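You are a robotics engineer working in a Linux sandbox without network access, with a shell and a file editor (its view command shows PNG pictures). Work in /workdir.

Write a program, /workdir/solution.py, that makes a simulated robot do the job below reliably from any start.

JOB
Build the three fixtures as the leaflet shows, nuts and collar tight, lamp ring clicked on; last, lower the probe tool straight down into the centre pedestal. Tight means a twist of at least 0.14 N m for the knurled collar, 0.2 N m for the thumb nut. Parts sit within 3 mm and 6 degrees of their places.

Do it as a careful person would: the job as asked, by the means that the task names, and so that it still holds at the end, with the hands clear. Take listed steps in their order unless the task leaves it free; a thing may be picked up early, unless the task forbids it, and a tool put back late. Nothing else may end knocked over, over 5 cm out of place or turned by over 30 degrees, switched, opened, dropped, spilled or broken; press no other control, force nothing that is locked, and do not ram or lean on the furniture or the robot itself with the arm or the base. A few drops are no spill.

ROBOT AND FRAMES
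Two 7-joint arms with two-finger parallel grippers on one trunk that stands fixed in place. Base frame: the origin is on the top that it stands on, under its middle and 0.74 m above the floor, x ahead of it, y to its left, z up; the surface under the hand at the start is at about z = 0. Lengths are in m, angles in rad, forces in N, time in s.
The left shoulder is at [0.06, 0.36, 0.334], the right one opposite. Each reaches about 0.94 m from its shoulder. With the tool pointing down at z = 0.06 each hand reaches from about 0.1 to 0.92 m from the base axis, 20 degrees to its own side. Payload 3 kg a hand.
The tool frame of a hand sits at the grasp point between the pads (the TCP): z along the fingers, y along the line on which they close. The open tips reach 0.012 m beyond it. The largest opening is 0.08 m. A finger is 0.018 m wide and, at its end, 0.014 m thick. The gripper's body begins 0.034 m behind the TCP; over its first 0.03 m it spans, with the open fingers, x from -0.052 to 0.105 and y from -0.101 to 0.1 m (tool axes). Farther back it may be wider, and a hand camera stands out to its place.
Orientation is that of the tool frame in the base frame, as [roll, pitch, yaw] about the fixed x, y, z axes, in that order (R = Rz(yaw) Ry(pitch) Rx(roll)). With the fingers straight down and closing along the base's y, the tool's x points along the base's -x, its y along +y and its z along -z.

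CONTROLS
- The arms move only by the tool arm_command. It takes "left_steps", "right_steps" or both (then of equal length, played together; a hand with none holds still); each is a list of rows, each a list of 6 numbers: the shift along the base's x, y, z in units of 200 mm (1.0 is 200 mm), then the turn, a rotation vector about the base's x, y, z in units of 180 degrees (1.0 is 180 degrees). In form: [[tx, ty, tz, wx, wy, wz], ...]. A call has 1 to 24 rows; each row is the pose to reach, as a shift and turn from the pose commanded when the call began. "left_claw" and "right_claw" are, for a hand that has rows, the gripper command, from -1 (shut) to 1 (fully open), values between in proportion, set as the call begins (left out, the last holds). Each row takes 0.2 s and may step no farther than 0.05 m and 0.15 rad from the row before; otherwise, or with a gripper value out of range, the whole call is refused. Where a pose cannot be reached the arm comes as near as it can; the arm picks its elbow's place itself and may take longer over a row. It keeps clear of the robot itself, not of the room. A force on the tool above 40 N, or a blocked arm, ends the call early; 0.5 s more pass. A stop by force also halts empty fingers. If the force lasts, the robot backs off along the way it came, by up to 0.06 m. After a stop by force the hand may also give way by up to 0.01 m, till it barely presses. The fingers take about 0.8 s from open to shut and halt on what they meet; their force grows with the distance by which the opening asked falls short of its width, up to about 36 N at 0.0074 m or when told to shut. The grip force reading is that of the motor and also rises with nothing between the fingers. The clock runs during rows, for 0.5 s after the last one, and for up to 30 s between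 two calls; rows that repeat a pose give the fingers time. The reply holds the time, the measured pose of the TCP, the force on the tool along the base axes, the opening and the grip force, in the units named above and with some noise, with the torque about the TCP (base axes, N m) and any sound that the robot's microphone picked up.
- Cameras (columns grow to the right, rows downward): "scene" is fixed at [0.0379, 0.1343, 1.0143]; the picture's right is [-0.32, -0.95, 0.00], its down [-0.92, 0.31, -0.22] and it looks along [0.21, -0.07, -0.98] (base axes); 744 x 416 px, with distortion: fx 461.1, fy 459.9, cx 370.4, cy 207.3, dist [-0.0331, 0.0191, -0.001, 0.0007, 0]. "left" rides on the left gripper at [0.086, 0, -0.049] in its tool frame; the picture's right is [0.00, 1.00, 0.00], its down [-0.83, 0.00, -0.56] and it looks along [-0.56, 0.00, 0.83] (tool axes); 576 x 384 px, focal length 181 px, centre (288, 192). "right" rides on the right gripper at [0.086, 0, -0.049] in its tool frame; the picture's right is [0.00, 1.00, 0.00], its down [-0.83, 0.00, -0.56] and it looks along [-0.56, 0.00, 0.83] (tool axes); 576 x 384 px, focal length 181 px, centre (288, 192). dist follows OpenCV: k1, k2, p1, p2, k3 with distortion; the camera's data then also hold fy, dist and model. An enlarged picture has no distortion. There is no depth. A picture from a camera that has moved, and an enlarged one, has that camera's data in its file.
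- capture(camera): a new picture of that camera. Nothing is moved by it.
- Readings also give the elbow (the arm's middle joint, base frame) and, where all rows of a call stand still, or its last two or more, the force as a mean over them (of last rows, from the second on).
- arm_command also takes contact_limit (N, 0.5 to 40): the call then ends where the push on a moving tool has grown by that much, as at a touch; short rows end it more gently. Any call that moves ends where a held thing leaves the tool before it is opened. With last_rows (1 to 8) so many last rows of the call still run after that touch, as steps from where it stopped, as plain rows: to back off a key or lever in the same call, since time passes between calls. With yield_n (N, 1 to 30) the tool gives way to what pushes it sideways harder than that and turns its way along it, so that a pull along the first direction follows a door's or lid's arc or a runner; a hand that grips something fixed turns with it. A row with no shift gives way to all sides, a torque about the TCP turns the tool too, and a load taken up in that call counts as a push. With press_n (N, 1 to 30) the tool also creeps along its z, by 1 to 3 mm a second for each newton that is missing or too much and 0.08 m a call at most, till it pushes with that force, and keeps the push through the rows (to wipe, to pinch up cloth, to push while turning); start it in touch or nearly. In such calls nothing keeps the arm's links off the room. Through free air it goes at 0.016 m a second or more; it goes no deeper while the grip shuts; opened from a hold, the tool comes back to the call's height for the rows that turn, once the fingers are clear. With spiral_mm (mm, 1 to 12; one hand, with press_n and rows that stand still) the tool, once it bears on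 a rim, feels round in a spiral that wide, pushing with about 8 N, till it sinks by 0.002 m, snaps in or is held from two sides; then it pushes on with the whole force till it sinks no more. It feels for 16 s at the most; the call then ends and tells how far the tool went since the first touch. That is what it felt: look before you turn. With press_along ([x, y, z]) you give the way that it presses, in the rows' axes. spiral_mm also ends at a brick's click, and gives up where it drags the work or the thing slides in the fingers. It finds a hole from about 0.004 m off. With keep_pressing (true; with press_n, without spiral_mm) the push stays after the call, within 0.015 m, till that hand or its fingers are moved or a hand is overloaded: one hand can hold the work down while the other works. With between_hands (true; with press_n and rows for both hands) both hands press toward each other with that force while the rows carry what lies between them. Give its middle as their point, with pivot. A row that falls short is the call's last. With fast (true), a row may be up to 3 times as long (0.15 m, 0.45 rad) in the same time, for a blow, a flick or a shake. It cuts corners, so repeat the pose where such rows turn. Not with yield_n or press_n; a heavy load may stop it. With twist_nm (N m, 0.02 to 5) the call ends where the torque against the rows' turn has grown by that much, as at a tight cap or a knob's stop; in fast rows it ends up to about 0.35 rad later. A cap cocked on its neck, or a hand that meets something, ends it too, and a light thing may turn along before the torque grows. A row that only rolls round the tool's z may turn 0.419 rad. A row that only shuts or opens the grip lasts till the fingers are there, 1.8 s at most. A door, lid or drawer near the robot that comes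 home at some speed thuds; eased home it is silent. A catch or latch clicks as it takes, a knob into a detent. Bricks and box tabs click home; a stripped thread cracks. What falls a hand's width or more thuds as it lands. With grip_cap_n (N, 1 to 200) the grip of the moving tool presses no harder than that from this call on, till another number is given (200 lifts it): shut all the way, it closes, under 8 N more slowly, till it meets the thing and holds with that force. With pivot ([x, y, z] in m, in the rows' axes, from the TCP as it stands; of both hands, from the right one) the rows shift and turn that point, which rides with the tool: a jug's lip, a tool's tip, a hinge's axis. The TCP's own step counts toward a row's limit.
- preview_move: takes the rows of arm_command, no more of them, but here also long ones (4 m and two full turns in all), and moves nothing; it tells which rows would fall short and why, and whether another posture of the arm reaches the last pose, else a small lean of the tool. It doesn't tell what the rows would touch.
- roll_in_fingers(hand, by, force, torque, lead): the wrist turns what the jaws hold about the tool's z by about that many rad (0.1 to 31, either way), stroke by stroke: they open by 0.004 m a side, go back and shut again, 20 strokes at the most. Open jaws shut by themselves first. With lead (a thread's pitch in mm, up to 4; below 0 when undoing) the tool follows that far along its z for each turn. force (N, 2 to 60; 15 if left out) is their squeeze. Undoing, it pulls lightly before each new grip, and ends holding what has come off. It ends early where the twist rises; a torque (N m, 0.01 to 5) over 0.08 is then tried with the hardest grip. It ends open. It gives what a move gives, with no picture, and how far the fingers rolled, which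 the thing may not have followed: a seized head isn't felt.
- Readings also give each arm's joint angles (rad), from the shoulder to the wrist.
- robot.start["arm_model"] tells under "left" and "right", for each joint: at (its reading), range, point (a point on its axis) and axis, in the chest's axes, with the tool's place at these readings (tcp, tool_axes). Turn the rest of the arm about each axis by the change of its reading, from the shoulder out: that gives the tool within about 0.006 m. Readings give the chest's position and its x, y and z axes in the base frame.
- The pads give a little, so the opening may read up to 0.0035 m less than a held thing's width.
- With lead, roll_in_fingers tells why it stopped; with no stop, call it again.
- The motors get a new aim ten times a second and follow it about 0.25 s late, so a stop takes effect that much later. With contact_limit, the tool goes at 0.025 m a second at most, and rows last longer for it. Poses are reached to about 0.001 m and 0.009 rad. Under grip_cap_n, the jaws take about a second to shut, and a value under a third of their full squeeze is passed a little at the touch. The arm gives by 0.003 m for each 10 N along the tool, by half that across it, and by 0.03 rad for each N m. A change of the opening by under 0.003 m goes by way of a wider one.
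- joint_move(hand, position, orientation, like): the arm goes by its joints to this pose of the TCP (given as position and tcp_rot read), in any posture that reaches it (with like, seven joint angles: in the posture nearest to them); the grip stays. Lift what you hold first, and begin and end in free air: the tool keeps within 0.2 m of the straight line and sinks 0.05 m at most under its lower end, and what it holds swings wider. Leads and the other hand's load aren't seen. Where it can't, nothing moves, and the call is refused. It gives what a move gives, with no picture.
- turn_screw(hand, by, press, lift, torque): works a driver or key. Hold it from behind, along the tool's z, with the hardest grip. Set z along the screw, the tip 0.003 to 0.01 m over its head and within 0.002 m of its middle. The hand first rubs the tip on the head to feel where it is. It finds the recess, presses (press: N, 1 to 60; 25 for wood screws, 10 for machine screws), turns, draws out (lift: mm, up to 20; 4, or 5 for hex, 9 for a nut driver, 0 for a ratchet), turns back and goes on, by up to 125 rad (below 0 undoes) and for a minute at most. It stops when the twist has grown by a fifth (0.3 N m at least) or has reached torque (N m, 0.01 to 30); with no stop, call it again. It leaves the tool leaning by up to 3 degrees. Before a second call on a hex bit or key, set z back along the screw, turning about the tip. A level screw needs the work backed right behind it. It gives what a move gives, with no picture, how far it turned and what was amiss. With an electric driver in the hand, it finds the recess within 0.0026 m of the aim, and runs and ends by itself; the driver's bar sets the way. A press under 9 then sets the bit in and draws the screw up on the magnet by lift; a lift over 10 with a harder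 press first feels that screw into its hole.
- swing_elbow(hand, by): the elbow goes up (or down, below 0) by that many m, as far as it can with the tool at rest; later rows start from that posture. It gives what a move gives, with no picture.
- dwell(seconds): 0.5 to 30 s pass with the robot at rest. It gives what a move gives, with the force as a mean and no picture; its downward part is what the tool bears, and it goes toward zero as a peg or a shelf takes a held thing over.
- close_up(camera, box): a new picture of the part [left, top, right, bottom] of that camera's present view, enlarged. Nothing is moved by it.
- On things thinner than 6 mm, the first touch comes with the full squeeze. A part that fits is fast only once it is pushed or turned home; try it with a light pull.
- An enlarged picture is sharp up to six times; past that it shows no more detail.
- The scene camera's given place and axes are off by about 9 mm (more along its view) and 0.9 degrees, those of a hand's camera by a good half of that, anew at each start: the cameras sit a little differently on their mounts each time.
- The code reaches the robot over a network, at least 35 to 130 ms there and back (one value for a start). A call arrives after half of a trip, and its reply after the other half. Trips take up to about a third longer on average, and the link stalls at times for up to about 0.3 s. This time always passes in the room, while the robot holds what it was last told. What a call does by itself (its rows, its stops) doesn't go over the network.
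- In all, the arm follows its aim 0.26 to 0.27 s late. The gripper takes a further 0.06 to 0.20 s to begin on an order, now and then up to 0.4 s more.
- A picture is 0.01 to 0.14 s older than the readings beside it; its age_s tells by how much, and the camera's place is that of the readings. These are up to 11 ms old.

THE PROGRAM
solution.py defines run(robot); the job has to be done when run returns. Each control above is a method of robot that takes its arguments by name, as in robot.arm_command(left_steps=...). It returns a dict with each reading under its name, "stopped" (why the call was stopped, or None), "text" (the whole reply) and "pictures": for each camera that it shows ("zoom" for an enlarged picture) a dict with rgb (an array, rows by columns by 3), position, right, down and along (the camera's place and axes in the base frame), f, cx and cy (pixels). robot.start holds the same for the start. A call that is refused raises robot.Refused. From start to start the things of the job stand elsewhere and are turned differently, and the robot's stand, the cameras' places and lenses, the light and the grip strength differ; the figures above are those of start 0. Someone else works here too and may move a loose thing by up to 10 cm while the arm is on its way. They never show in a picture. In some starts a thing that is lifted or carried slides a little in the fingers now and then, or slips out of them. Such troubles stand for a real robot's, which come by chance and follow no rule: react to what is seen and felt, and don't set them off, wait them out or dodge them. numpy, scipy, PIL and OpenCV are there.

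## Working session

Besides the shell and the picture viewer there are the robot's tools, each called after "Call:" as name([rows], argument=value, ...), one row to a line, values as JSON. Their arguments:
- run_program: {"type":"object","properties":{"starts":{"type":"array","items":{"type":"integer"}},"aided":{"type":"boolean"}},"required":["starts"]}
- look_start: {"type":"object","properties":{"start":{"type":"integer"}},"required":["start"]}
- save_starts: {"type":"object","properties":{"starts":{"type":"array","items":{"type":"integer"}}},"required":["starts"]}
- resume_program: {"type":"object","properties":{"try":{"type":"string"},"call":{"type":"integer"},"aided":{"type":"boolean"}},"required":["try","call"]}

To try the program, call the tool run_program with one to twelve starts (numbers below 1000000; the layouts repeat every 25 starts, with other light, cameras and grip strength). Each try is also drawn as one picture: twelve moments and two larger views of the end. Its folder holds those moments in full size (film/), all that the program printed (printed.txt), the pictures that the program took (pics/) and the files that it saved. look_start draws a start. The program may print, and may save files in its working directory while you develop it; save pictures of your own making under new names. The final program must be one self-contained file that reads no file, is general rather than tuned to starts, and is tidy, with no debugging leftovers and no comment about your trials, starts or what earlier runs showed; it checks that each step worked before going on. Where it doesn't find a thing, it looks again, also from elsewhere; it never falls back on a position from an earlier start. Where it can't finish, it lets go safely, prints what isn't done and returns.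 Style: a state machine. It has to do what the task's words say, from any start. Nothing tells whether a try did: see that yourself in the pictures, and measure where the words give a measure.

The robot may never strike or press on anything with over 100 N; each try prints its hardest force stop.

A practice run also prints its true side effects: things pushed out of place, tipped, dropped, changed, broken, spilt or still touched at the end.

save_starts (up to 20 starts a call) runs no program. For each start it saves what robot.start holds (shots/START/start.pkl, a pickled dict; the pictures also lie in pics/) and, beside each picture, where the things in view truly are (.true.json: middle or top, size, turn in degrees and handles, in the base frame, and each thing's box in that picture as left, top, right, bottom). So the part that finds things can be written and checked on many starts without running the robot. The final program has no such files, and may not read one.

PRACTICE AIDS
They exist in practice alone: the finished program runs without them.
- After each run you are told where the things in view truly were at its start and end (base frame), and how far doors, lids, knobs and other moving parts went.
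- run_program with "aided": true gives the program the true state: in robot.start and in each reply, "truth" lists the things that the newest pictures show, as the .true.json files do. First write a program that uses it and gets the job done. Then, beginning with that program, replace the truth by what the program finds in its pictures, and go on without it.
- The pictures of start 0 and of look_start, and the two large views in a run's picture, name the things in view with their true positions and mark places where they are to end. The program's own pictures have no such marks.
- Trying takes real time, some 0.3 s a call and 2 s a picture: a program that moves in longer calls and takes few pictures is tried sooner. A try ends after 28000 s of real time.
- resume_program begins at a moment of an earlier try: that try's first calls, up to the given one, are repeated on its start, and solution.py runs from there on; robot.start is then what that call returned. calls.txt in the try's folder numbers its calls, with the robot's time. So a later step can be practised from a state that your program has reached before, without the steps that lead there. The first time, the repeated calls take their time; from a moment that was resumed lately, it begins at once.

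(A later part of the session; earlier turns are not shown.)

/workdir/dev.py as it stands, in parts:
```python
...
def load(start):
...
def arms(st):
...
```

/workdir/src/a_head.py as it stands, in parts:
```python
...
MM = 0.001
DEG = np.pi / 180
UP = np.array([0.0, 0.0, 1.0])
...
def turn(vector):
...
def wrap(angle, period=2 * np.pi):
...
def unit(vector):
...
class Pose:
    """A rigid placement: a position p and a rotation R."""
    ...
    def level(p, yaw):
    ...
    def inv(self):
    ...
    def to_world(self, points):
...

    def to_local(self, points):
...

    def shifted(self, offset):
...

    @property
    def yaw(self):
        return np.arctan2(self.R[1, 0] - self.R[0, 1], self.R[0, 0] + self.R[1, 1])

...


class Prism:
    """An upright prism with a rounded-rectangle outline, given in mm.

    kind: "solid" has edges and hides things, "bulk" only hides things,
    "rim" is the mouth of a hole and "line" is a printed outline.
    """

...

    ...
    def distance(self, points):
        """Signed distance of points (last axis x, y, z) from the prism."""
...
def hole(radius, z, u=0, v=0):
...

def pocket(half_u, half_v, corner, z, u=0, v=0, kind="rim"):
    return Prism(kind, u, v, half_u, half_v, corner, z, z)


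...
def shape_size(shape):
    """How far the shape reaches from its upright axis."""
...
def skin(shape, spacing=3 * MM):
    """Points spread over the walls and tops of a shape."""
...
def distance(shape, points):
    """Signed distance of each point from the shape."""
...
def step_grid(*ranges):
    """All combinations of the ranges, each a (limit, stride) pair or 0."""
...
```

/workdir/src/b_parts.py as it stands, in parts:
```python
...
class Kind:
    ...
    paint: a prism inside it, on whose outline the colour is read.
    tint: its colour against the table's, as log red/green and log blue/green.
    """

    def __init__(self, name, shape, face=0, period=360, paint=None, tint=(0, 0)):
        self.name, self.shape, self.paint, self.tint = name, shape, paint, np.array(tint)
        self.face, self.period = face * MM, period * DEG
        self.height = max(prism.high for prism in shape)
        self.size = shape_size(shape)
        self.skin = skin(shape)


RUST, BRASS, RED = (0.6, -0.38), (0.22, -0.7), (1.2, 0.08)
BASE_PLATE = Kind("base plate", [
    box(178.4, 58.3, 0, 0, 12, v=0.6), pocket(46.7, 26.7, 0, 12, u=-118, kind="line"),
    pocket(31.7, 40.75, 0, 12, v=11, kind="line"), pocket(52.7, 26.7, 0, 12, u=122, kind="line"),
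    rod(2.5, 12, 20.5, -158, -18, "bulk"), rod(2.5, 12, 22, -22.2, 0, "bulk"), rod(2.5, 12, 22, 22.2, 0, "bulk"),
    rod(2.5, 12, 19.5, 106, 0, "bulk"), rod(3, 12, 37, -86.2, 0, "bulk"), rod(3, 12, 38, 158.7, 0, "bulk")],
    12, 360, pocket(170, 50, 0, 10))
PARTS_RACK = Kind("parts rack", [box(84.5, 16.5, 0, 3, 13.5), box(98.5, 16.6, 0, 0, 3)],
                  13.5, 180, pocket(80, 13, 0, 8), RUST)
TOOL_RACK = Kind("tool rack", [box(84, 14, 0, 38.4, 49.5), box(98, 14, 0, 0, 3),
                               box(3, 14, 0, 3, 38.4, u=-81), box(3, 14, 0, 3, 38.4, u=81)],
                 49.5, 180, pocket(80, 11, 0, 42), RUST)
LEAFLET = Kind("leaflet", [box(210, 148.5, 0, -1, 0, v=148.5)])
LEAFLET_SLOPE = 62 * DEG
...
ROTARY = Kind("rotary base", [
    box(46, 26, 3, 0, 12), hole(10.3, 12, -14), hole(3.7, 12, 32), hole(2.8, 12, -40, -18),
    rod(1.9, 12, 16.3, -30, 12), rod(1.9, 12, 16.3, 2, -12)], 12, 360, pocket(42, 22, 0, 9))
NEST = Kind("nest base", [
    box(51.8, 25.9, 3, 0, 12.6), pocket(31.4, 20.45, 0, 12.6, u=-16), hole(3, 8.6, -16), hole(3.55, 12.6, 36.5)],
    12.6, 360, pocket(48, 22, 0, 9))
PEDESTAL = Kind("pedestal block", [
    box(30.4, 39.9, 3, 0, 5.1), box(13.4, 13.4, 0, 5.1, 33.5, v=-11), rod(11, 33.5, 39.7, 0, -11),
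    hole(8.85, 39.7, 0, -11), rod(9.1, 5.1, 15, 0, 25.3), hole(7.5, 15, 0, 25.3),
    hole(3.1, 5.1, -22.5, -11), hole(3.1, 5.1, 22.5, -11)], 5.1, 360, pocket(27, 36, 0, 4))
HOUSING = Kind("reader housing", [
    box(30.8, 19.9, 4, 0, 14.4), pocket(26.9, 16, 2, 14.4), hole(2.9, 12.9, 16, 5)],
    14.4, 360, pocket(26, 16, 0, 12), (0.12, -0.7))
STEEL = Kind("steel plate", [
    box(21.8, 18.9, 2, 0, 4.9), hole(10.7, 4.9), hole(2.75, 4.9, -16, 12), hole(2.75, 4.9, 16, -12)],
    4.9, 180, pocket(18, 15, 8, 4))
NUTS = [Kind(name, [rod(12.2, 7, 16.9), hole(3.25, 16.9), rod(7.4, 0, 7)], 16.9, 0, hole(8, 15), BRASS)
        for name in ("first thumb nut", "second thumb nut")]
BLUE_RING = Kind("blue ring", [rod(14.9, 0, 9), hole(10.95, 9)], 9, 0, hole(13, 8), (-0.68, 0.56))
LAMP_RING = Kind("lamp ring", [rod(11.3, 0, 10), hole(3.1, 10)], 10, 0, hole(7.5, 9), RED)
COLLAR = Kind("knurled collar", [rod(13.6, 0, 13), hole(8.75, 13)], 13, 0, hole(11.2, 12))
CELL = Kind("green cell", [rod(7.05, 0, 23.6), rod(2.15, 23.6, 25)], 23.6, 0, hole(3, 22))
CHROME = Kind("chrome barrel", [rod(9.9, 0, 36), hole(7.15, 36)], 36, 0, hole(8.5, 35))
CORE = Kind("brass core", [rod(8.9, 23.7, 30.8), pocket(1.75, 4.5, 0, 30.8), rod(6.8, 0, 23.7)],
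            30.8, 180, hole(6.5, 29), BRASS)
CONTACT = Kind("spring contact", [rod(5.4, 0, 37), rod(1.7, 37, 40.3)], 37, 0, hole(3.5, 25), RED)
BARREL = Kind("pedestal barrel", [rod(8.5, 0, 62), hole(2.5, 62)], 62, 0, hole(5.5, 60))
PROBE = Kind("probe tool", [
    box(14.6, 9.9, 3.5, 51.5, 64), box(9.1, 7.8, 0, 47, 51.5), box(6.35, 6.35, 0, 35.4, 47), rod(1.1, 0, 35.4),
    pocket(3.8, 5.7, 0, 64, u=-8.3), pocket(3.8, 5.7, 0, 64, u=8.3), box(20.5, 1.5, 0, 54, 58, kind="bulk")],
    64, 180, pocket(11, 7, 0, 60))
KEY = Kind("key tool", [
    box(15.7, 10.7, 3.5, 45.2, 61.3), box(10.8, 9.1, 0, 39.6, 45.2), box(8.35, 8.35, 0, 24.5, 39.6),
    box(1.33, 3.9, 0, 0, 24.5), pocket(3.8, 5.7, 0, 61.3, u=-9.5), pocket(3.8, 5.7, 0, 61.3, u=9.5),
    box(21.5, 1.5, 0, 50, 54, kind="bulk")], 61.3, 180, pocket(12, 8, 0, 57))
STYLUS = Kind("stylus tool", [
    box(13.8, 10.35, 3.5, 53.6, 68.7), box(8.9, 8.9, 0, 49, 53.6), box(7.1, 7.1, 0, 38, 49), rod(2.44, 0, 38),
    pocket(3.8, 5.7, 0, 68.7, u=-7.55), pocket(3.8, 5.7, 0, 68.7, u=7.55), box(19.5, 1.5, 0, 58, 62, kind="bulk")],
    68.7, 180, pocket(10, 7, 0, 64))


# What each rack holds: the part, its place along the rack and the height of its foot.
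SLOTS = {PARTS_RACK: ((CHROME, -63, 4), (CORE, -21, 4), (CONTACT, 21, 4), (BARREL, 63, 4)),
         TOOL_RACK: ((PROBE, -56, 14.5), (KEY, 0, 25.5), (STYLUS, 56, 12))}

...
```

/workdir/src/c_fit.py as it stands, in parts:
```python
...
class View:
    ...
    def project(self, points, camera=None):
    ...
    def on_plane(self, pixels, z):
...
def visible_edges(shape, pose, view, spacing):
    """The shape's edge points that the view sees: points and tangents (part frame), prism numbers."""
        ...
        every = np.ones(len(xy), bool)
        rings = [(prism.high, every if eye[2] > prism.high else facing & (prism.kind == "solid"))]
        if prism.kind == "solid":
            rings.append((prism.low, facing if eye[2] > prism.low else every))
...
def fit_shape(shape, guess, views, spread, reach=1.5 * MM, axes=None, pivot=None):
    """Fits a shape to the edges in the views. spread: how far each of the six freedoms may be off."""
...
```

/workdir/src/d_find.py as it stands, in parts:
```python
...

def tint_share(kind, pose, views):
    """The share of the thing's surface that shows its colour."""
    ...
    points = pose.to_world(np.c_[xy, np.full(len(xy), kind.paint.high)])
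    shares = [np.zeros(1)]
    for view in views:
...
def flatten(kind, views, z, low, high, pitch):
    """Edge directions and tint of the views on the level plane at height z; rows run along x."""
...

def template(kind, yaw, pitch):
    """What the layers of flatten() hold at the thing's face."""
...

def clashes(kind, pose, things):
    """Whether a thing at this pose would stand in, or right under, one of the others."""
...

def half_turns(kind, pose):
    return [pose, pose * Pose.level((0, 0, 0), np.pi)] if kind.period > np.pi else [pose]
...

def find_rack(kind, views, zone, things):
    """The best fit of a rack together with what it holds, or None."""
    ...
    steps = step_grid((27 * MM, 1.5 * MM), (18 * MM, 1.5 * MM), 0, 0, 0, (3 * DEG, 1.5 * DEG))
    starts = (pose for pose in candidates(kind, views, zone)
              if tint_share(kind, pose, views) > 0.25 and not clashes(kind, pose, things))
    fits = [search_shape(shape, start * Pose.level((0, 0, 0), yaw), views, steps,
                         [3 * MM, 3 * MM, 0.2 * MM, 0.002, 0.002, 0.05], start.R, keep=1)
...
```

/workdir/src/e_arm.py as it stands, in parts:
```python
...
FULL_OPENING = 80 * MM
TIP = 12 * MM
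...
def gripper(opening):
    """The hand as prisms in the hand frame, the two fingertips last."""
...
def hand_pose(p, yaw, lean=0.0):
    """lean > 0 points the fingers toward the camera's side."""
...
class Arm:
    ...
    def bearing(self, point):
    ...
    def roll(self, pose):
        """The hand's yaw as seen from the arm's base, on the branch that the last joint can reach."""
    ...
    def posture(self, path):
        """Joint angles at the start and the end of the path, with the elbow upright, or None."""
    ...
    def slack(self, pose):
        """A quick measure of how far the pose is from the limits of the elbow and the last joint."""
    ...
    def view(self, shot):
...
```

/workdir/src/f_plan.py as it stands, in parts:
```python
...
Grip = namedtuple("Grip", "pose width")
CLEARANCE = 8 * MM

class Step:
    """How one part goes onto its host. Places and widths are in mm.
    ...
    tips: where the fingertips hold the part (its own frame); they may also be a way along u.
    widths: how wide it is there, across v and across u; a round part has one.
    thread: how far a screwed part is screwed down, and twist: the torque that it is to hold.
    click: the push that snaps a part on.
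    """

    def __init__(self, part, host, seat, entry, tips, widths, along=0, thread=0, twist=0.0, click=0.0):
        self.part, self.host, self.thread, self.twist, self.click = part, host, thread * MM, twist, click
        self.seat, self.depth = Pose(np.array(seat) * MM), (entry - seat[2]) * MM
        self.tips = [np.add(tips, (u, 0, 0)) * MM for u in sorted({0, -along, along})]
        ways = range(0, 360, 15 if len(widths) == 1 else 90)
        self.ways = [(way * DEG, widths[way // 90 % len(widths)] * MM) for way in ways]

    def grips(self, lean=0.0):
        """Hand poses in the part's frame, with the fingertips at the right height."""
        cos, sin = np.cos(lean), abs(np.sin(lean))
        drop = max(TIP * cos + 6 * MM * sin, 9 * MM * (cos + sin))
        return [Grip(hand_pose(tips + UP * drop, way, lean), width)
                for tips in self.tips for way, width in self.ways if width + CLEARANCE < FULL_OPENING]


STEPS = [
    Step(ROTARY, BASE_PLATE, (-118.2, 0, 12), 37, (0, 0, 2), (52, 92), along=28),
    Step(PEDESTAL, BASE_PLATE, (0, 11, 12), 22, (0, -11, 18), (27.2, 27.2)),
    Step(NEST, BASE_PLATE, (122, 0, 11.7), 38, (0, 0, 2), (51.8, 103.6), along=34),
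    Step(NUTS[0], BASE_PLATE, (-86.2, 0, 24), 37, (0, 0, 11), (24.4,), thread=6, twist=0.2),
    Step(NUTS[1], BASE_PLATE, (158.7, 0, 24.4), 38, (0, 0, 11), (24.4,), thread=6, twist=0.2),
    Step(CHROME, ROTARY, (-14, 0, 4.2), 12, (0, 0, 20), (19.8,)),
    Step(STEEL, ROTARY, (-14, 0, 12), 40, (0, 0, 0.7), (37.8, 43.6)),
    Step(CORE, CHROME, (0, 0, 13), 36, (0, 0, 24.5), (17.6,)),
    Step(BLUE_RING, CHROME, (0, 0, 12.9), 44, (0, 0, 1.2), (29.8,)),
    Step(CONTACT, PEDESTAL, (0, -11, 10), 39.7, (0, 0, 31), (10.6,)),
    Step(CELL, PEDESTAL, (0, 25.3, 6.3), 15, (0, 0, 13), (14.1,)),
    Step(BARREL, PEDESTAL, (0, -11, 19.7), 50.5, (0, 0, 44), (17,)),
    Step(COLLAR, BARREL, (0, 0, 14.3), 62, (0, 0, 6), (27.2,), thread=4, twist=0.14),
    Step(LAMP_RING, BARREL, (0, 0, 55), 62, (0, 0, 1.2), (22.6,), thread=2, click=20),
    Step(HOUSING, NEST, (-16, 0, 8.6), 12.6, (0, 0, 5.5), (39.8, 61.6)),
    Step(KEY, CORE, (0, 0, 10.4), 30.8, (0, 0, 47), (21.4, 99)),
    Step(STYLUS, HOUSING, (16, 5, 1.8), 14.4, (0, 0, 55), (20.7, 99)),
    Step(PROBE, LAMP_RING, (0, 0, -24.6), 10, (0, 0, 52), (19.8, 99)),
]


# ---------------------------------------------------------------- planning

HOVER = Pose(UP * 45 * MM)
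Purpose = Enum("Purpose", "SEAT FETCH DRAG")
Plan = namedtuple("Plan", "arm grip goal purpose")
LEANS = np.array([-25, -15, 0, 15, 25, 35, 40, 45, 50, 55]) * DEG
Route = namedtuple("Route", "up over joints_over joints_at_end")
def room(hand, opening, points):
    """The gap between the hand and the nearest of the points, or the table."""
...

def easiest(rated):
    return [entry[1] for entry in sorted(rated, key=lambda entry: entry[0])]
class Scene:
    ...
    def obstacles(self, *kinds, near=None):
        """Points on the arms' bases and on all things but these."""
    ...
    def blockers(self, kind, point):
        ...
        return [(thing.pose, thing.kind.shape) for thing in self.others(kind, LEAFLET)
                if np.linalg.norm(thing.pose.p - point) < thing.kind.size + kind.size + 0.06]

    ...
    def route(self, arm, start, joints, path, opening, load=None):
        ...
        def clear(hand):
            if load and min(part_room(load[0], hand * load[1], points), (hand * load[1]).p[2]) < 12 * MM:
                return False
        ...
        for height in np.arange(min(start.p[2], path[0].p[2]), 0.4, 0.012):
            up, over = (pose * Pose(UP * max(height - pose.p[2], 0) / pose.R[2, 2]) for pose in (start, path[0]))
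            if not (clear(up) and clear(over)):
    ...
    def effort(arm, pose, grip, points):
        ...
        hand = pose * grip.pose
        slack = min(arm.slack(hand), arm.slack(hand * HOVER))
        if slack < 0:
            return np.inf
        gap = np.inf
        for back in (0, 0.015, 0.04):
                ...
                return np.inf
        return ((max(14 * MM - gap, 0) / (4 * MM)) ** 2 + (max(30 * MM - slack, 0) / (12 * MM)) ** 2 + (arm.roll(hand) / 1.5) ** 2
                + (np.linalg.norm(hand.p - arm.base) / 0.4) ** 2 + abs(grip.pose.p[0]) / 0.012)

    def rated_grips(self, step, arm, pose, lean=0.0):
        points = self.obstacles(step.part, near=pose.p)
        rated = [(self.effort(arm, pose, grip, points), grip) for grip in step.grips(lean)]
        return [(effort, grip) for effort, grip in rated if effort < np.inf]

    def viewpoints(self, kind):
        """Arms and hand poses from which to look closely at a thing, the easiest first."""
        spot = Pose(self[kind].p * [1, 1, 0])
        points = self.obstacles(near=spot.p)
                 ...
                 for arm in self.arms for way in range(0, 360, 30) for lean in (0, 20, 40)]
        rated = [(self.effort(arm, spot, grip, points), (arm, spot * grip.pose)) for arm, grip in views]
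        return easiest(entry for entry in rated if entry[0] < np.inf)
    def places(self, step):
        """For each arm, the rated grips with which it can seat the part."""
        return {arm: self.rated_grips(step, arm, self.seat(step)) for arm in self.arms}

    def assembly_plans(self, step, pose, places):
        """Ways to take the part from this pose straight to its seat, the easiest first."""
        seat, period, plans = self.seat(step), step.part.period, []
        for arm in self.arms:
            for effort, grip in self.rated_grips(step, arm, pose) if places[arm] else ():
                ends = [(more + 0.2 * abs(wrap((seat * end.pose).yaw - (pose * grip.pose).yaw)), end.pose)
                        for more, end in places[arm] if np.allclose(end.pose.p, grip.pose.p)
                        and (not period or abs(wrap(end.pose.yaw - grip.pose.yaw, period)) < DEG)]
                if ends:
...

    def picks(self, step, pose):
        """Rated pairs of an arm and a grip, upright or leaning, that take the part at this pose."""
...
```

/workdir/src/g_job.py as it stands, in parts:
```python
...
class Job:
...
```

```bash
cd /workdir && cp -r src src_029 && cat > ed.py <<'E'
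def sub(f,a,b):
    f='src/'+f if '/' not in f and f[1]=='_' else f
    s=open(f).read(); assert s.count(a)==1,(f,a[:60],s.count(a)); open(f,'w').write(s.replace(a,b))
def between(f,a,b,new):
    f='src/'+f if '/' not in f and f[1]=='_' else f
    s=open(f).read(); assert s.count(a)==1,(f,a,s.count(a)); i=s.index(a); j=s.index(b,i+1) if b else len(s); open(f,'w').write(s[:i]+new+s[j:])
E
python3 - <<'E'
from ed import *
# ---- geometry
sub('a_head.py','''    "rim" is the mouth of a hole and "line" is a printed outline.''','''    "rim" is the mouth of a hole, "under" one in the underside, and "line" is a printed outline.''')
sub('a_head.py','''def pocket(''','''def bore(radius, u=0, v=0):
    return Prism("under", u, v, radius, radius, radius, 0, 0)


def pocket(''')
sub('a_head.py','''    @property
    def yaw(self):''','''    def turned(self, rotation, about):
        """The pose turned by a rotation vector in its own axes, about a point in its own frame."""
        R = turn(rotation)
        return self * Pose(about - R @ about, R)

    @property
    def yaw(self):''')
sub('c_fit.py','''        rings = [(prism.high, every if eye[2] > prism.high else facing & (prism.kind == "solid"))]
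''','''        face_on = (eye[2] > prism.high) != (prism.kind == "under")
        rings = [(prism.high, every if face_on else facing & (prism.kind == "solid"))]
''')
# ---- kinds
between('b_parts.py','''    tint: its colour against''','''RUST, BRASS''','''    tint: its colour against the table's, as log red/green and log blue/green.
    topples: the turns about u and v, in degrees, after which it can also lie still.
    """

    def __init__(self, name, shape, face=0, period=360, paint=None, tint=(0, 0), topples=()):
        self.name, self.shape, self.paint, self.tint = name, shape, paint, np.array(tint)
        self.face, self.period = face * MM, period * DEG
        self.height = max(prism.high for prism in shape)
        self.middle = UP * self.height / 2
        self.size = shape_size(shape)
        self.reach = np.hypot(self.size, self.height / 2)
        self.skin = skin(shape)
        self.toppled = [self.grounded(Pose(-self.middle).turned(np.r_[angles, 0] * DEG, self.middle)) for angles in topples]

    def grounded(self, pose, level=0.0):
        """The pose shifted up or down so that the thing's lowest point is at this level."""
        return pose.shifted(UP * (level - self.lowest(pose)))

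    def lowest(self, pose):
        return pose.to_world(self.skin)[:, 2].min()


SIDE, OVER = (90, 0), (180, 0)
''')
s=open('src/b_parts.py').read()
for a,b in (('pocket(42, 22, 0, 9))','pocket(42, 22, 0, 9), topples=[(180, 0)])'),('pocket(48, 22, 0, 9))','pocket(48, 22, 0, 9), topples=[OVER])'),
 ('pocket(27, 36, 0, 4))','pocket(27, 36, 0, 4),\n    topples=[(65, 0), (0, 64), (0, -64)])'),('(0.12, -0.7))','(0.12, -0.7), [OVER])'),
 ('pocket(18, 15, 8, 4))','pocket(18, 15, 8, 4), topples=[OVER])'),('hole(8, 15), BRASS)','hole(8, 15), BRASS, [SIDE, OVER])'),
 ('(-0.68, 0.56))','(-0.68, 0.56), [SIDE])'),('hole(7.5, 9), RED)','hole(7.5, 9), RED, [SIDE, OVER])'),('hole(11.2, 12))','hole(11.2, 12), topples=[SIDE, OVER])'),
 ('hole(3, 22))','hole(3, 22), topples=[SIDE])'),('hole(8.5, 35))','hole(8.5, 35), topples=[SIDE, OVER])'),('hole(6.5, 29), BRASS)','hole(6.5, 29), BRASS, [(85, 0), OVER])'),
 ('hole(3.5, 25), RED)','hole(3.5, 25), RED, [SIDE])'),('hole(5.5, 60))','hole(5.5, 60), topples=[SIDE, OVER])'),
 ('pocket(11, 7, 0, 60))','pocket(11, 7, 0, 60), topples=[SIDE, (80, 0), OVER])'),('pocket(12, 8, 0, 57))','pocket(12, 8, 0, 57), topples=[SIDE, (82, 0), OVER])'),
 ('pocket(10, 7, 0, 64))','pocket(10, 7, 0, 64), topples=[SIDE, (82, 0), OVER])')):
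    assert s.count(a)==1,a; s=s.replace(a,b)
open('src/b_parts.py','w').write(s)
# ---- search
between('d_find.py','def template(','def clashes(','''def template(points, normals, paint, half, pitch):
    """What the layers of flatten() hold round a thing with these edge points and points of its colour."""
    kernel = np.zeros((2 * half + 1, 2 * half + 1, 3), np.float32)
    doubled = np.c_[normals[:, 1] ** 2 - normals[:, 0] ** 2, 2 * normals[:, 0] * normals[:, 1]]
    edge_cells, paint_cells = (tuple(np.clip(np.round(xy / pitch + half), 0, 2 * half).astype(int).T) for xy in (points, paint))
    np.add.at(kernel[..., :2], edge_cells, doubled / max(len(points), 1))
    np.add.at(kernel[..., 2], paint_cells, 0.5 / len(paint))
    return kernel


def best_matches(layers, templates, radius, count=12):
    """The cells at which one of the templates matches the layers best, each with that template's number."""
    scores = [sum(cv2.filter2D(layers[k], -1, kernel[..., k], borderType=cv2.BORDER_CONSTANT) for k in range(3)) for kernel in templates]
    best, numbers = np.max(scores, 0), np.argmax(scores, 0)
    for _ in range(count):
        i, j = np.unravel_index(best.argmax(), best.shape)
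        if best[i, j] < 0.5:
            return
        yield np.array([i, j]), numbers[i, j]
        best[max(i - radius, 0):i + radius + 1, max(j - radius, 0):j + radius + 1] = 0


def candidates(kind, views, zone, foot=0.0):
    """Level poses in the zone (two corners) at which edges and tint best match the thing's face."""
    pitch = MM if kind.size < 25 * MM else 1.5 * MM if kind.size < 90 * MM else 3 * MM
    low, high = np.min(zone, 0) - kind.size, np.max(zone, 0) + kind.size
    yaws = np.arange(0, kind.period, 2.5 * pitch / kind.size) if kind.period else np.zeros(1)
    face = [p.outline(pitch / 2) for p in kind.shape if p.kind not in ("bulk", "under") and abs(p.high - kind.face) < 2 * MM]
    outline = [np.vstack(x) for x in zip(*face)] + [kind.paint.outline(pitch)[0]]
    templates = (template(*(xy @ turn(UP * yaw)[:2, :2].T for xy in outline), int(kind.size / pitch) + 2, pitch) for yaw in yaws)
    for cell, number in best_matches(flatten(kind, views, foot + kind.face, low, high, pitch), templates, int(0.3 * kind.size / pitch) + 2):
        yield Pose.level(np.r_[low + cell * pitch, foot], yaws[number])


def toppled_candidates(kind, rest, view, foot):
    """Poses at which edges and tint in the view best match the thing as it looks after toppling."""
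    pitch = MM if kind.reach < 25 * MM else 1.5 * MM
    z = foot + rest.to_world(kind.middle)[2]
    corners = view.on_plane(view.size * [(0, 0), (0, 1), (1, 0), (1, 1), (0.5, 0.5)], z)[:, :2]
    centre = corners[-1]
    low, high = np.maximum(corners.min(0), centre - 0.16), np.minimum(corners.max(0), centre + 0.16)
    span = 2 * np.pi if rest.tilt < 170 * DEG else kind.period
    yaws = np.arange(0, span, 2.5 * pitch / kind.reach) if span else np.zeros(1)
    free = copy(view)
    free.blockers = []

    def look(yaw):
        pose = Pose.level(np.r_[centre, foot], yaw) * rest
        points, tangents, _ = visible_edges(kind.shape, pose, free, pitch)
        points, ahead, paint = (view.on_plane(view.project(pose.to_world(local))[0], z)[:, :2] - centre
                                for local in (points, points + tangents * 0.1 * MM, paint_points(kind)))
        return template(points, unit(ahead - points + 1e-12)[:, ::-1] * [1, -1], paint, int(1.3 * kind.reach / pitch), pitch)

    for cell, number in best_matches(flatten(kind, [view], z, low, high, pitch), map(look, yaws), int(0.4 * kind.reach / pitch) + 2):
        yield Pose.level(np.r_[low + cell * pitch, foot], yaws[number]) * rest


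''')
between('d_find.py','def tint_share(','    shares = [','''def paint_points(kind):
    xy = kind.paint.outline(kind.size / 12)[0]
    return np.c_[xy, np.full(len(xy), kind.paint.high)]


def tint_share(kind, pose, views):
    """The share of the thing's surface that shows its colour."""
    points = pose.to_world(paint_points(kind))
''')
between('d_find.py','def half_turns(','def find_rack(','''def spins(kind, pose):
    """The pose, and the turns of it about its own axis in which only small features differ."""
    stride = 20 * DEG if kind is CORE and pose.tilt < 30 * DEG else np.pi
    return [pose * Pose.level((0, 0, 0), yaw) for yaw in np.arange(0, max(kind.period - DEG, DEG), stride)]


def lookalikes(kind, pose):
    """The poses in which the thing has much the same outline."""
    poses = [pose]
    if kind.toppled and (pose.tilt > 30 * DEG or kind.toppled[-1].tilt > 170 * DEG):
        poses.append(pose.turned([0, np.pi, 0], kind.middle))
    return [spin for each in poses for spin in spins(kind, each)]


def plausible(kind, poses, views, things):
    return (pose for pose in poses if tint_share(kind, pose, views) > 0.5 and not clashes(kind, pose, things))


def find_loose(kind, views, zone, things, foot=0.0):
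    """The best fit of a loose part that stands at the height foot, or None."""
    spread = [3 * MM, 3 * MM, 0.2 * MM, 0.002, 0.002, 0.1]
    if kind is STEEL:
        spread[2:5] = 10 * MM, 0.3, 0.3
    fits = []
    for start in islice(plausible(kind, candidates(kind, views, zone, foot), views, things), 3):
        fits += [fit_shape(kind.shape, pose, views, spread, 2 * MM) for pose in spins(kind, start)]
        if max(fit.support for fit in fits) > 0.72:
            break
    return max((fit for fit in fits if fit.support > 0.42), key=lambda fit: fit.support, default=None)


def find_toppled(kind, views, things, foot=0.0):
    """Fits of a part that has fallen over and lies at the height foot."""
    spread = [3 * MM, 3 * MM, 0.5 * MM, 0.01, 0.01, 0.1]
    return [fit_shape(kind.shape, start, views, spread, 2 * MM, pivot=start.to_world(kind.middle))
            for rest in kind.toppled for view in views
            for start in islice(plausible(kind, toppled_candidates(kind, rest, view, foot), views, things), 2)]


''')
sub('d_find.py','''    starts = (pose for pose in candidates(kind, views, zone)
              if tint_share(kind, pose, views) > 0.25 and not clashes(kind, pose, things))
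''','''    starts = plausible(kind, candidates(kind, views, zone), views, things, 0.25)
''')
sub('d_find.py','''def plausible(kind, poses, views, things):
    return (pose for pose in poses if tint_share(kind, pose, views) > 0.5 and''','''def plausible(kind, poses, views, things, share=0.5):
    """Those of the poses that show the thing's colour and are not taken by other things."""
    return (pose for pose in poses if tint_share(kind, pose, views) > share and''')

# ---- planning
between('f_plan.py','''    widths: how wide it is there''','''# ---------------------------------------------------------------- planning''','''    widths: how wide it is there, across v and across u; a round part has one.
    waist: the height at which the other hand holds it to pass it over, and its widths there if they differ.
    thread: how far a screwed part is screwed down, and twist: the torque that it is to hold.
    click: the push that snaps a part on.
    """

    def __init__(self, part, host, seat, entry, tips, widths, waist, along=0, thread=0, twist=0.0, click=0.0):
        self.part, self.host, self.thread, self.twist, self.click = part, host, thread * MM, twist, click
        self.seat, self.depth = Pose(np.array(seat) * MM), (entry - seat[2]) * MM
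        self.tips = [np.add(tips, (u, 0, 0)) * MM for u in sorted({0, -along, along})]
        self.waists = [np.array([u, 0, waist[0]]) * MM for u in {-along, along}]
        self.ways, self.waist_ways = closing_ways(widths), closing_ways(waist[1:] or widths)

    def grips(self, lean=0.0):
        """Hand poses in the part's frame that hold it from its top."""
        return [Grip(hand_pose(tips + UP * tip_drop(lean), way, lean), width) for tips in self.tips for way, width in self.ways]

    def waist_grips(self, pose, lean):
        """Hand poses in the part's frame that take it by the waist, from above, as it lies at this pose."""
        floor, grips = self.part.lowest(pose) + 1.2 * MM, []
        for way, width in self.waist_ways:
            across = pose.R @ turn(UP * way)[:, 1]
            if abs(across[2]) > (0.14 if len(self.waist_ways) > 4 else 0.4):
                continue
            along = unit(np.cross(across, UP))
            frame = np.c_[along, across, np.cross(along, across)]
            for waist in pose.to_world(self.waists):
                depth = min(7 * MM, waist[2] - floor - abs(across[2]) * (width / 2 + 18 * MM))
                hand = Pose(waist, frame) * hand_pose(UP * (tip_drop(lean) - depth), 0, lean)
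                grips.append(Grip(pose.inv() * hand, width))
        return grips


STEPS = [
    Step(ROTARY, BASE_PLATE, (-118.2, 0, 12), 37, (0, 0, 2), (52, 92), (6,), along=28),
    Step(PEDESTAL, BASE_PLATE, (0, 11, 12), 22, (0, -11, 18), (27.2, 27.2), (2.5, 79.8, 60.8)),
    Step(NEST, BASE_PLATE, (122, 0, 11.7), 38, (0, 0, 2), (51.8, 103.6), (6,), along=34),
    Step(NUTS[0], BASE_PLATE, (-86.2, 0, 24), 37, (0, 0, 8), (24.4,), (12,), thread=6, twist=0.2),
    Step(NUTS[1], BASE_PLATE, (158.7, 0, 24.4), 38, (0, 0, 10.5), (24.4,), (12,), thread=6, twist=0.2),
    Step(CHROME, ROTARY, (-14, 0, 4.2), 12, (0, 0, 20), (19.8,), (6,)),
    Step(STEEL, ROTARY, (-14, 0, 12), 40, (0, 0, 0.7), (37.8, 43.6), (2.5,)),
    Step(CORE, CHROME, (0, 0, 13), 36, (0, 0, 24.5), (17.6,), (6, 13.6)),
    Step(BLUE_RING, CHROME, (0, 0, 12.9), 44, (0, 0, 1.2), (29.8,), (4.5,)),
    Step(CONTACT, PEDESTAL, (0, -11, 10), 39.7, (0, 0, 31), (10.6,), (10,)),
    Step(CELL, PEDESTAL, (0, 25.3, 6.3), 15, (0, 0, 15.5), (14.1,), (0,)),
    Step(BARREL, PEDESTAL, (0, -11, 19.7), 50.5, (0, 0, 44), (17,), (22,)),
    Step(COLLAR, BARREL, (0, 0, 14.3), 62, (0, 0, 6), (27.2,), (6.5,), thread=4, twist=0.14),
    Step(LAMP_RING, BARREL, (0, 0, 55), 62, (0, 0, 1.2), (22.6,), (5,), thread=2, click=20),
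    Step(HOUSING, NEST, (-16, 0, 8.6), 12.6, (0, 0, 5.5), (39.8, 61.6), (7,)),
    Step(KEY, CORE, (0, 0, 10.4), 30.8, (0, 0, 47), (21.4, 99), (24, 16.7, 16.7)),
    Step(STYLUS, HOUSING, (16, 5, 1.8), 14.4, (0, 0, 55), (20.7, 99), (33.5, 14.2, 14.2)),
    Step(PROBE, LAMP_RING, (0, 0, -24.6), 10, (0, 0, 52), (19.8, 99), (31.5, 12.7, 12.7)),
]


''')
sub('f_plan.py','''class Step:''','''def closing_ways(widths):
    """The hand's yaws at which the jaws fit round a part of these widths, each with the width that they meet."""
    ways = [(way * DEG, widths[way // 90 % len(widths)] * MM) for way in range(0, 360, 15 if len(widths) == 1 else 90)]
    return [(way, width) for way, width in ways if width + CLEARANCE < FULL_OPENING]


def tip_drop(lean):
    """How far the lowest edge of a leaning finger is below the TCP."""
    cos, sin = np.cos(lean), abs(np.sin(lean))
    return max(TIP * cos + 6 * MM * sin, 9 * MM * (cos + sin))


class Step:''')
sub('f_plan.py','''Purpose = Enum("Purpose", "SEAT FETCH DRAG")
Plan = namedtuple("Plan", "arm grip goal purpose")
''','''STAND_OFF = Pose(UP * 70 * MM)
MEETING = np.array([0.43, 0, 0.33])
Purpose = Enum("Purpose", "SEAT FETCH PASS DRAG")
Plan = namedtuple("Plan", "arm grip goal purpose sequel", defaults=[None])
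''')
sub('f_plan.py','''def easiest(''','''def hands_fit(giver, taker):
    """Whether one hand can close on a part that the other holds, and the other then let go."""
    for moving, still in ((taker, giver), (giver, taker)):
        points = still.pose.to_world(skin(gripper(still.width - MM)))
        for back, opening in ((0, 0), (0, CLEARANCE), (0.01, CLEARANCE), (0.025, CLEARANCE)):
            if distance(gripper(moving.width + opening), (moving.pose * Pose(UP * back)).to_local(points)).min() < 0.2 * MM:
                return False
    return True


def easiest(''')
sub('f_plan.py','''                if np.linalg.norm(thing.pose.p - point) < thing.kind.size + kind.size + 0.06]''','''                if np.linalg.norm(thing.pose.p - point) < thing.kind.size + kind.reach + 0.06]''')
sub('f_plan.py','''(hand * load[1]).p[2]) < 12 * MM:''','''load[0].lowest(hand * load[1])) < 12 * MM:''')
sub('f_plan.py','''max(height - pose.p[2], 0) / pose.R[2, 2]) for pose''','''max(height - pose.p[2], 0) / max(pose.R[2, 2], 0.5)) for pose''')
sub('f_plan.py','''        slack = min(arm.slack(hand), arm.slack(hand * HOVER))
        if slack < 0:
            return np.inf
''','''        slack = min(arm.slack(hand), arm.slack(hand * HOVER))
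        if slack < 0 or hand.tilt > 60 * DEG:
            return np.inf
''')
sub('f_plan.py','''        return ((max(14 * MM - gap, 0) / (4 * MM)) ** 2 + (max(30 * MM - slack, 0) / (12 * MM)) ** 2 + (arm.roll(hand) / 1.5) ** 2
                + (np.linalg.norm(hand.p - arm.base) / 0.4) ** 2 + abs(grip.pose.p[0]) / 0.012)

    def rated_grips(self, step, arm, pose, lean=0.0):
        points = self.obstacles(step.part, near=pose.p)
        rated = [(self.effort(arm, pose, grip, points), grip) for grip in step.grips(lean)]
''','''        apart = np.linalg.norm((hand.to_world(UP * 0.27) - arm.base * [1, -1, 1])[:2])
        return ((max(14 * MM - gap, 0) / (4 * MM)) ** 2 + (max(30 * MM - slack, 0) / (12 * MM)) ** 2 + (max(0.28 - apart, 0) / 0.03) ** 2
                + (arm.roll(hand) / 1.5) ** 2 + (np.linalg.norm(hand.p - arm.base) / 0.4) ** 2 + abs(grip.pose.p[0]) / 0.012)

    def rated_grips(self, step, arm, pose, grips):
        points = self.obstacles(step.part, near=pose.p)
        rated = [(self.effort(arm, pose, grip, points), grip) for grip in grips]
''')
between('f_plan.py','''        spot = Pose(self[kind].p * [1, 1, 0])''','''        rated = [(self.effort(arm, spot''','''        spot = Pose(self[kind].to_world(kind.middle))
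        points = self.obstacles(near=spot.p)
        views = [(arm, Grip(hand_pose((0, 0, 0), way * DEG, lean * DEG) * Pose(UP * (0.06 + kind.reach / 2)), 0.04))
                 for arm in self.arms for way in range(0, 360, 30) for lean in (0, 20, 40)]
''')
sub('f_plan.py','self.rated_grips(step, arm, self.seat(step)) for','self.rated_grips(step, arm, self.seat(step), step.grips()) for')
sub('f_plan.py','self.rated_grips(step, arm, pose) if places','self.rated_grips(step, arm, pose, step.grips()) if places')
between('f_plan.py','    def picks(self',None,'''    def picks(self, step, pose, by_waist=False):
        """Rated pairs of an arm and a grip, upright or leaning, that take the part at this pose."""
        for lean in LEANS:
            grips = step.grips(lean)
            if by_waist:
                grips = [grip for grip in step.waist_grips(pose, lean) if grip.pose.tilt > 120 * DEG]
            for arm in self.arms:
                for effort, grip in self.rated_grips(step, arm, pose, grips):
                    yield effort + ((pose * grip.pose).tilt / (20 * DEG)) ** 2, (arm, grip)

    def set_down(self, step, arm, grip, spots):
        """A plan to put the held part on the first of the spots that suits the grip, or None."""
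        kind, yaw = step.part, self[step.part].yaw - arm.bearing(self[step.part].p)
        for spot in spots:
            turns = [spot.yaw] if kind.period else yaw + arm.bearing(spot.p) + np.array([0, 1, -1, 2]) * np.pi / 2
            for goal in (Pose.level(spot.p, turned) for turned in turns):
                if self.effort(arm, goal, grip, self.obstacles(kind, near=goal.p)) < 14:
                    return Plan(arm, grip, goal, Purpose.FETCH)
        return None

    def fetch_plans(self, step, places):
        """Ways to lift an awkward part to a free spot."""
        picks = easiest(self.picks(step, self[step.part]))
        spots = list(islice(self.free_spots(step, places), 14)) if picks else []
        return filter(None, (self.set_down(step, arm, grip, spots) for arm, grip in picks))

    @staticmethod
    def meeting(giver, given, taker, taken):
        """The part's pose in free air at which both arms reach their grips, or None."""
        half = np.arccos(np.clip(given.pose.R[:, 2] @ taken.pose.R[:, 2], -1, 1)) / 2
        slant, wanted = turn([-taker.side * half, 0, 0]), turn([-giver.side * half, 0, 0])[:, 2]
        poses = [Pose(MEETING, slant @ turn(UP * roll * DEG)) * taken.pose.inv() for roll in range(0, 360, 15)]
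        for pose in sorted(poses, key=lambda pose: -wanted @ (pose * given.pose).R[:, 2]):
            if wanted @ (pose * given.pose).R[:, 2] > 0.93 and all(
                    arm.posture([pose * grip.pose * STAND_OFF, pose * grip.pose]) for arm, grip in ((giver, given), (taker, taken))):
                return pose
        return None

    def pass_plans(self, step, places):
        """Ways to pick up a toppled part and pass it to the other hand, which takes it by its top."""
        seat, kind = self.seat(step), step.part
        for giver, given in easiest(self.picks(step, self[kind], by_waist=True)):
            taker = self.arms[giver is self.arms[0]]
            for taken in step.grips():
                crosswise = kind.size > 0.04 or abs(taken.pose.R[:, 1] @ given.pose.R[:, 1]) < 0.14 or abs(taken.pose.R[:, 1] @ given.pose.R[:, 1]) > 0.99
                meeting = crosswise and hands_fit(given, taken) and self.meeting(giver, given, taker, taken)
                if not meeting:
                    continue
                ends = [end.pose for end in easiest(places[taker]) if same_hold(kind, end, taken)]
                if ends and kind is not CORE:
                    sequel = Plan(taker, taken, seat * ends[0] * taken.pose.inv(), Purpose.SEAT)
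                else:
                    sequel = kind not in TOOLS and self.set_down(step, taker, taken, islice(self.free_spots(step, places), 14))
                if sequel:
                    yield Plan(giver, given, meeting, Purpose.PASS, sequel)

    def presses(self, kind):
        """Arms and poses of the shut hand with the edge of its fingertips on the part, the easiest first."""
        thing, rated = self.things[kind], []
        middle, points = thing.pose.to_world(kind.middle), self.obstacles(kind, near=thing.pose.p)
        column = UP * np.arange(kind.reach, -kind.reach, -0.5 * MM)[:, None]
        for offset in step_grid((0.018, 0.006), (0.018, 0.006), 0):
            depth = distance(kind.shape, thing.pose.to_local(middle + offset + column))
            if depth.min() > -2 * MM:
                continue
            spot = middle + offset + column[np.argmax(depth < 0)]
            for arm in self.arms:
                for yaw, lean in step_grid((150 * DEG, 30 * DEG), (20 * DEG, 5 * DEG)) + [arm.bearing(spot), 35 * DEG]:
                    hand = hand_pose(spot, yaw, lean) * Pose((-7.5 * MM, 0, 11 * MM))
                    rated.append((np.linalg.norm(offset) + spot[2] + 0.004 * (abs(arm.roll(hand)) + lean)
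                                  + 0.05 * np.linalg.norm(spot - arm.base), (arm, hand)))
        return ((arm, hand) for arm, hand in easiest(rated) if arm.slack(hand) > 0 and room(hand.shifted(UP * 3 * MM), 0, thing.points) > 0
                and room(hand.shifted(-UP * 3 * MM), 0, points) > 2 * MM)

    def drag_plans(self, step):
        """Ways to slide a part that cannot be gripped to a place where it can."""
        pose, kind = self[step.part], step.part
        presses, points = list(islice(self.presses(kind), 80)), self.obstacles(kind, near=pose.p)
        others = np.vstack([thing.points for thing in self.others(kind)])
        tree = cKDTree(others[others[:, 2] > kind.lowest(pose) + 4 * MM])

        def crowding(offset):
            return np.count_nonzero(tree.query(self.things[kind].points + offset, distance_upper_bound=6 * MM)[0] < np.inf)

        for length in np.arange(0.04, 0.17, 0.02) if presses else ():
            for way in sorted(range(-180, 180, 20), key=abs):
                shift = turn(UP * (presses[0][0].bearing(pose.p) + way * DEG))[:, 0] * length
                lane, goal = np.linspace(0, 1, 9)[1:, None] * shift, pose.shifted(shift)
                if crowding(shift) or max(map(crowding, lane)) > crowding(0):
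                    continue
                if any(effort < 14 for effort, _ in self.picks(step, goal, pose.tilt > 70 * DEG)):
                    for arm, hand in presses:
                        if all(arm.slack(hand.shifted(offset)) > 0 and room(hand.shifted(offset - UP * 3 * MM), 0, points) > 2 * MM
                               for offset in lane):
                            yield Plan(arm, Grip(pose.inv() * hand, -CLEARANCE), goal, Purpose.DRAG)
                            break


''')
sub('f_plan.py','''                        for more, end in places[arm] if np.allclose(end.pose.p, grip.pose.p)
                        and (not period or abs(wrap(end.pose.yaw - grip.pose.yaw, period)) < DEG)]''','''                        for more, end in places[arm] if same_hold(step.part, end, grip)]''')
sub('f_plan.py','seat, period, plans = self.seat(step), step.part.period, []','seat, plans = self.seat(step), []')
sub('f_plan.py','def hands_fit(','''def same_hold(kind, a, b):
    """Whether two grips differ only by a turn after which the part looks the same."""
    return np.allclose(a.pose.p, b.pose.p) and (not kind.period or abs(wrap(a.pose.yaw - b.pose.yaw, kind.period)) < DEG)


def hands_fit(''')
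sub('b_parts.py','''

# What each rack holds''','''TOOLS = (PROBE, KEY, STYLUS)

# What each rack holds''')
E
tail -22 src/b_parts.py
```

```text
KEY = Kind("key tool", [
    box(15.7, 10.7, 3.5, 45.2, 61.3), box(10.8, 9.1, 0, 39.6, 45.2), box(8.35, 8.35, 0, 24.5, 39.6),
    box(1.33, 3.9, 0, 0, 24.5), pocket(3.8, 5.7, 0, 61.3, u=-9.5), pocket(3.8, 5.7, 0, 61.3, u=9.5),
    box(21.5, 1.5, 0, 50, 54, kind="bulk")], 61.3, 180, pocket(12, 8, 0, 57), topples=[SIDE, (82, 0), OVER])
STYLUS = Kind("stylus tool", [
    box(13.8, 10.35, 3.5, 53.6, 68.7), box(8.9, 8.9, 0, 49, 53.6), box(7.1, 7.1, 0, 38, 49), rod(2.44, 0, 38),
    pocket(3.8, 5.7, 0, 68.7, u=-7.55), pocket(3.8, 5.7, 0, 68.7, u=7.55), box(19.5, 1.5, 0, 58, 62, kind="bulk")],
    68.7, 180, pocket(10, 7, 0, 64), topples=[SIDE, (82, 0), OVER])
TOOLS = (PROBE, KEY, STYLUS)

# What each rack holds: the part, its place along the rack and the height of its foot.
SLOTS = {PARTS_RACK: ((CHROME, -63, 4), (CORE, -21, 4), (CONTACT, 21, 4), (BARREL, 63, 4)),
         TOOL_RACK: ((PROBE, -56, 14.5), (KEY, 0, 25.5), (STYLUS, 56, 12))}


class Thing:
    """A thing of some kind and where it was last seen."""

    def __init__(self, kind, pose):
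        self.kind, self.pose, self.points = kind, pose, pose.to_world(kind.skin)
```

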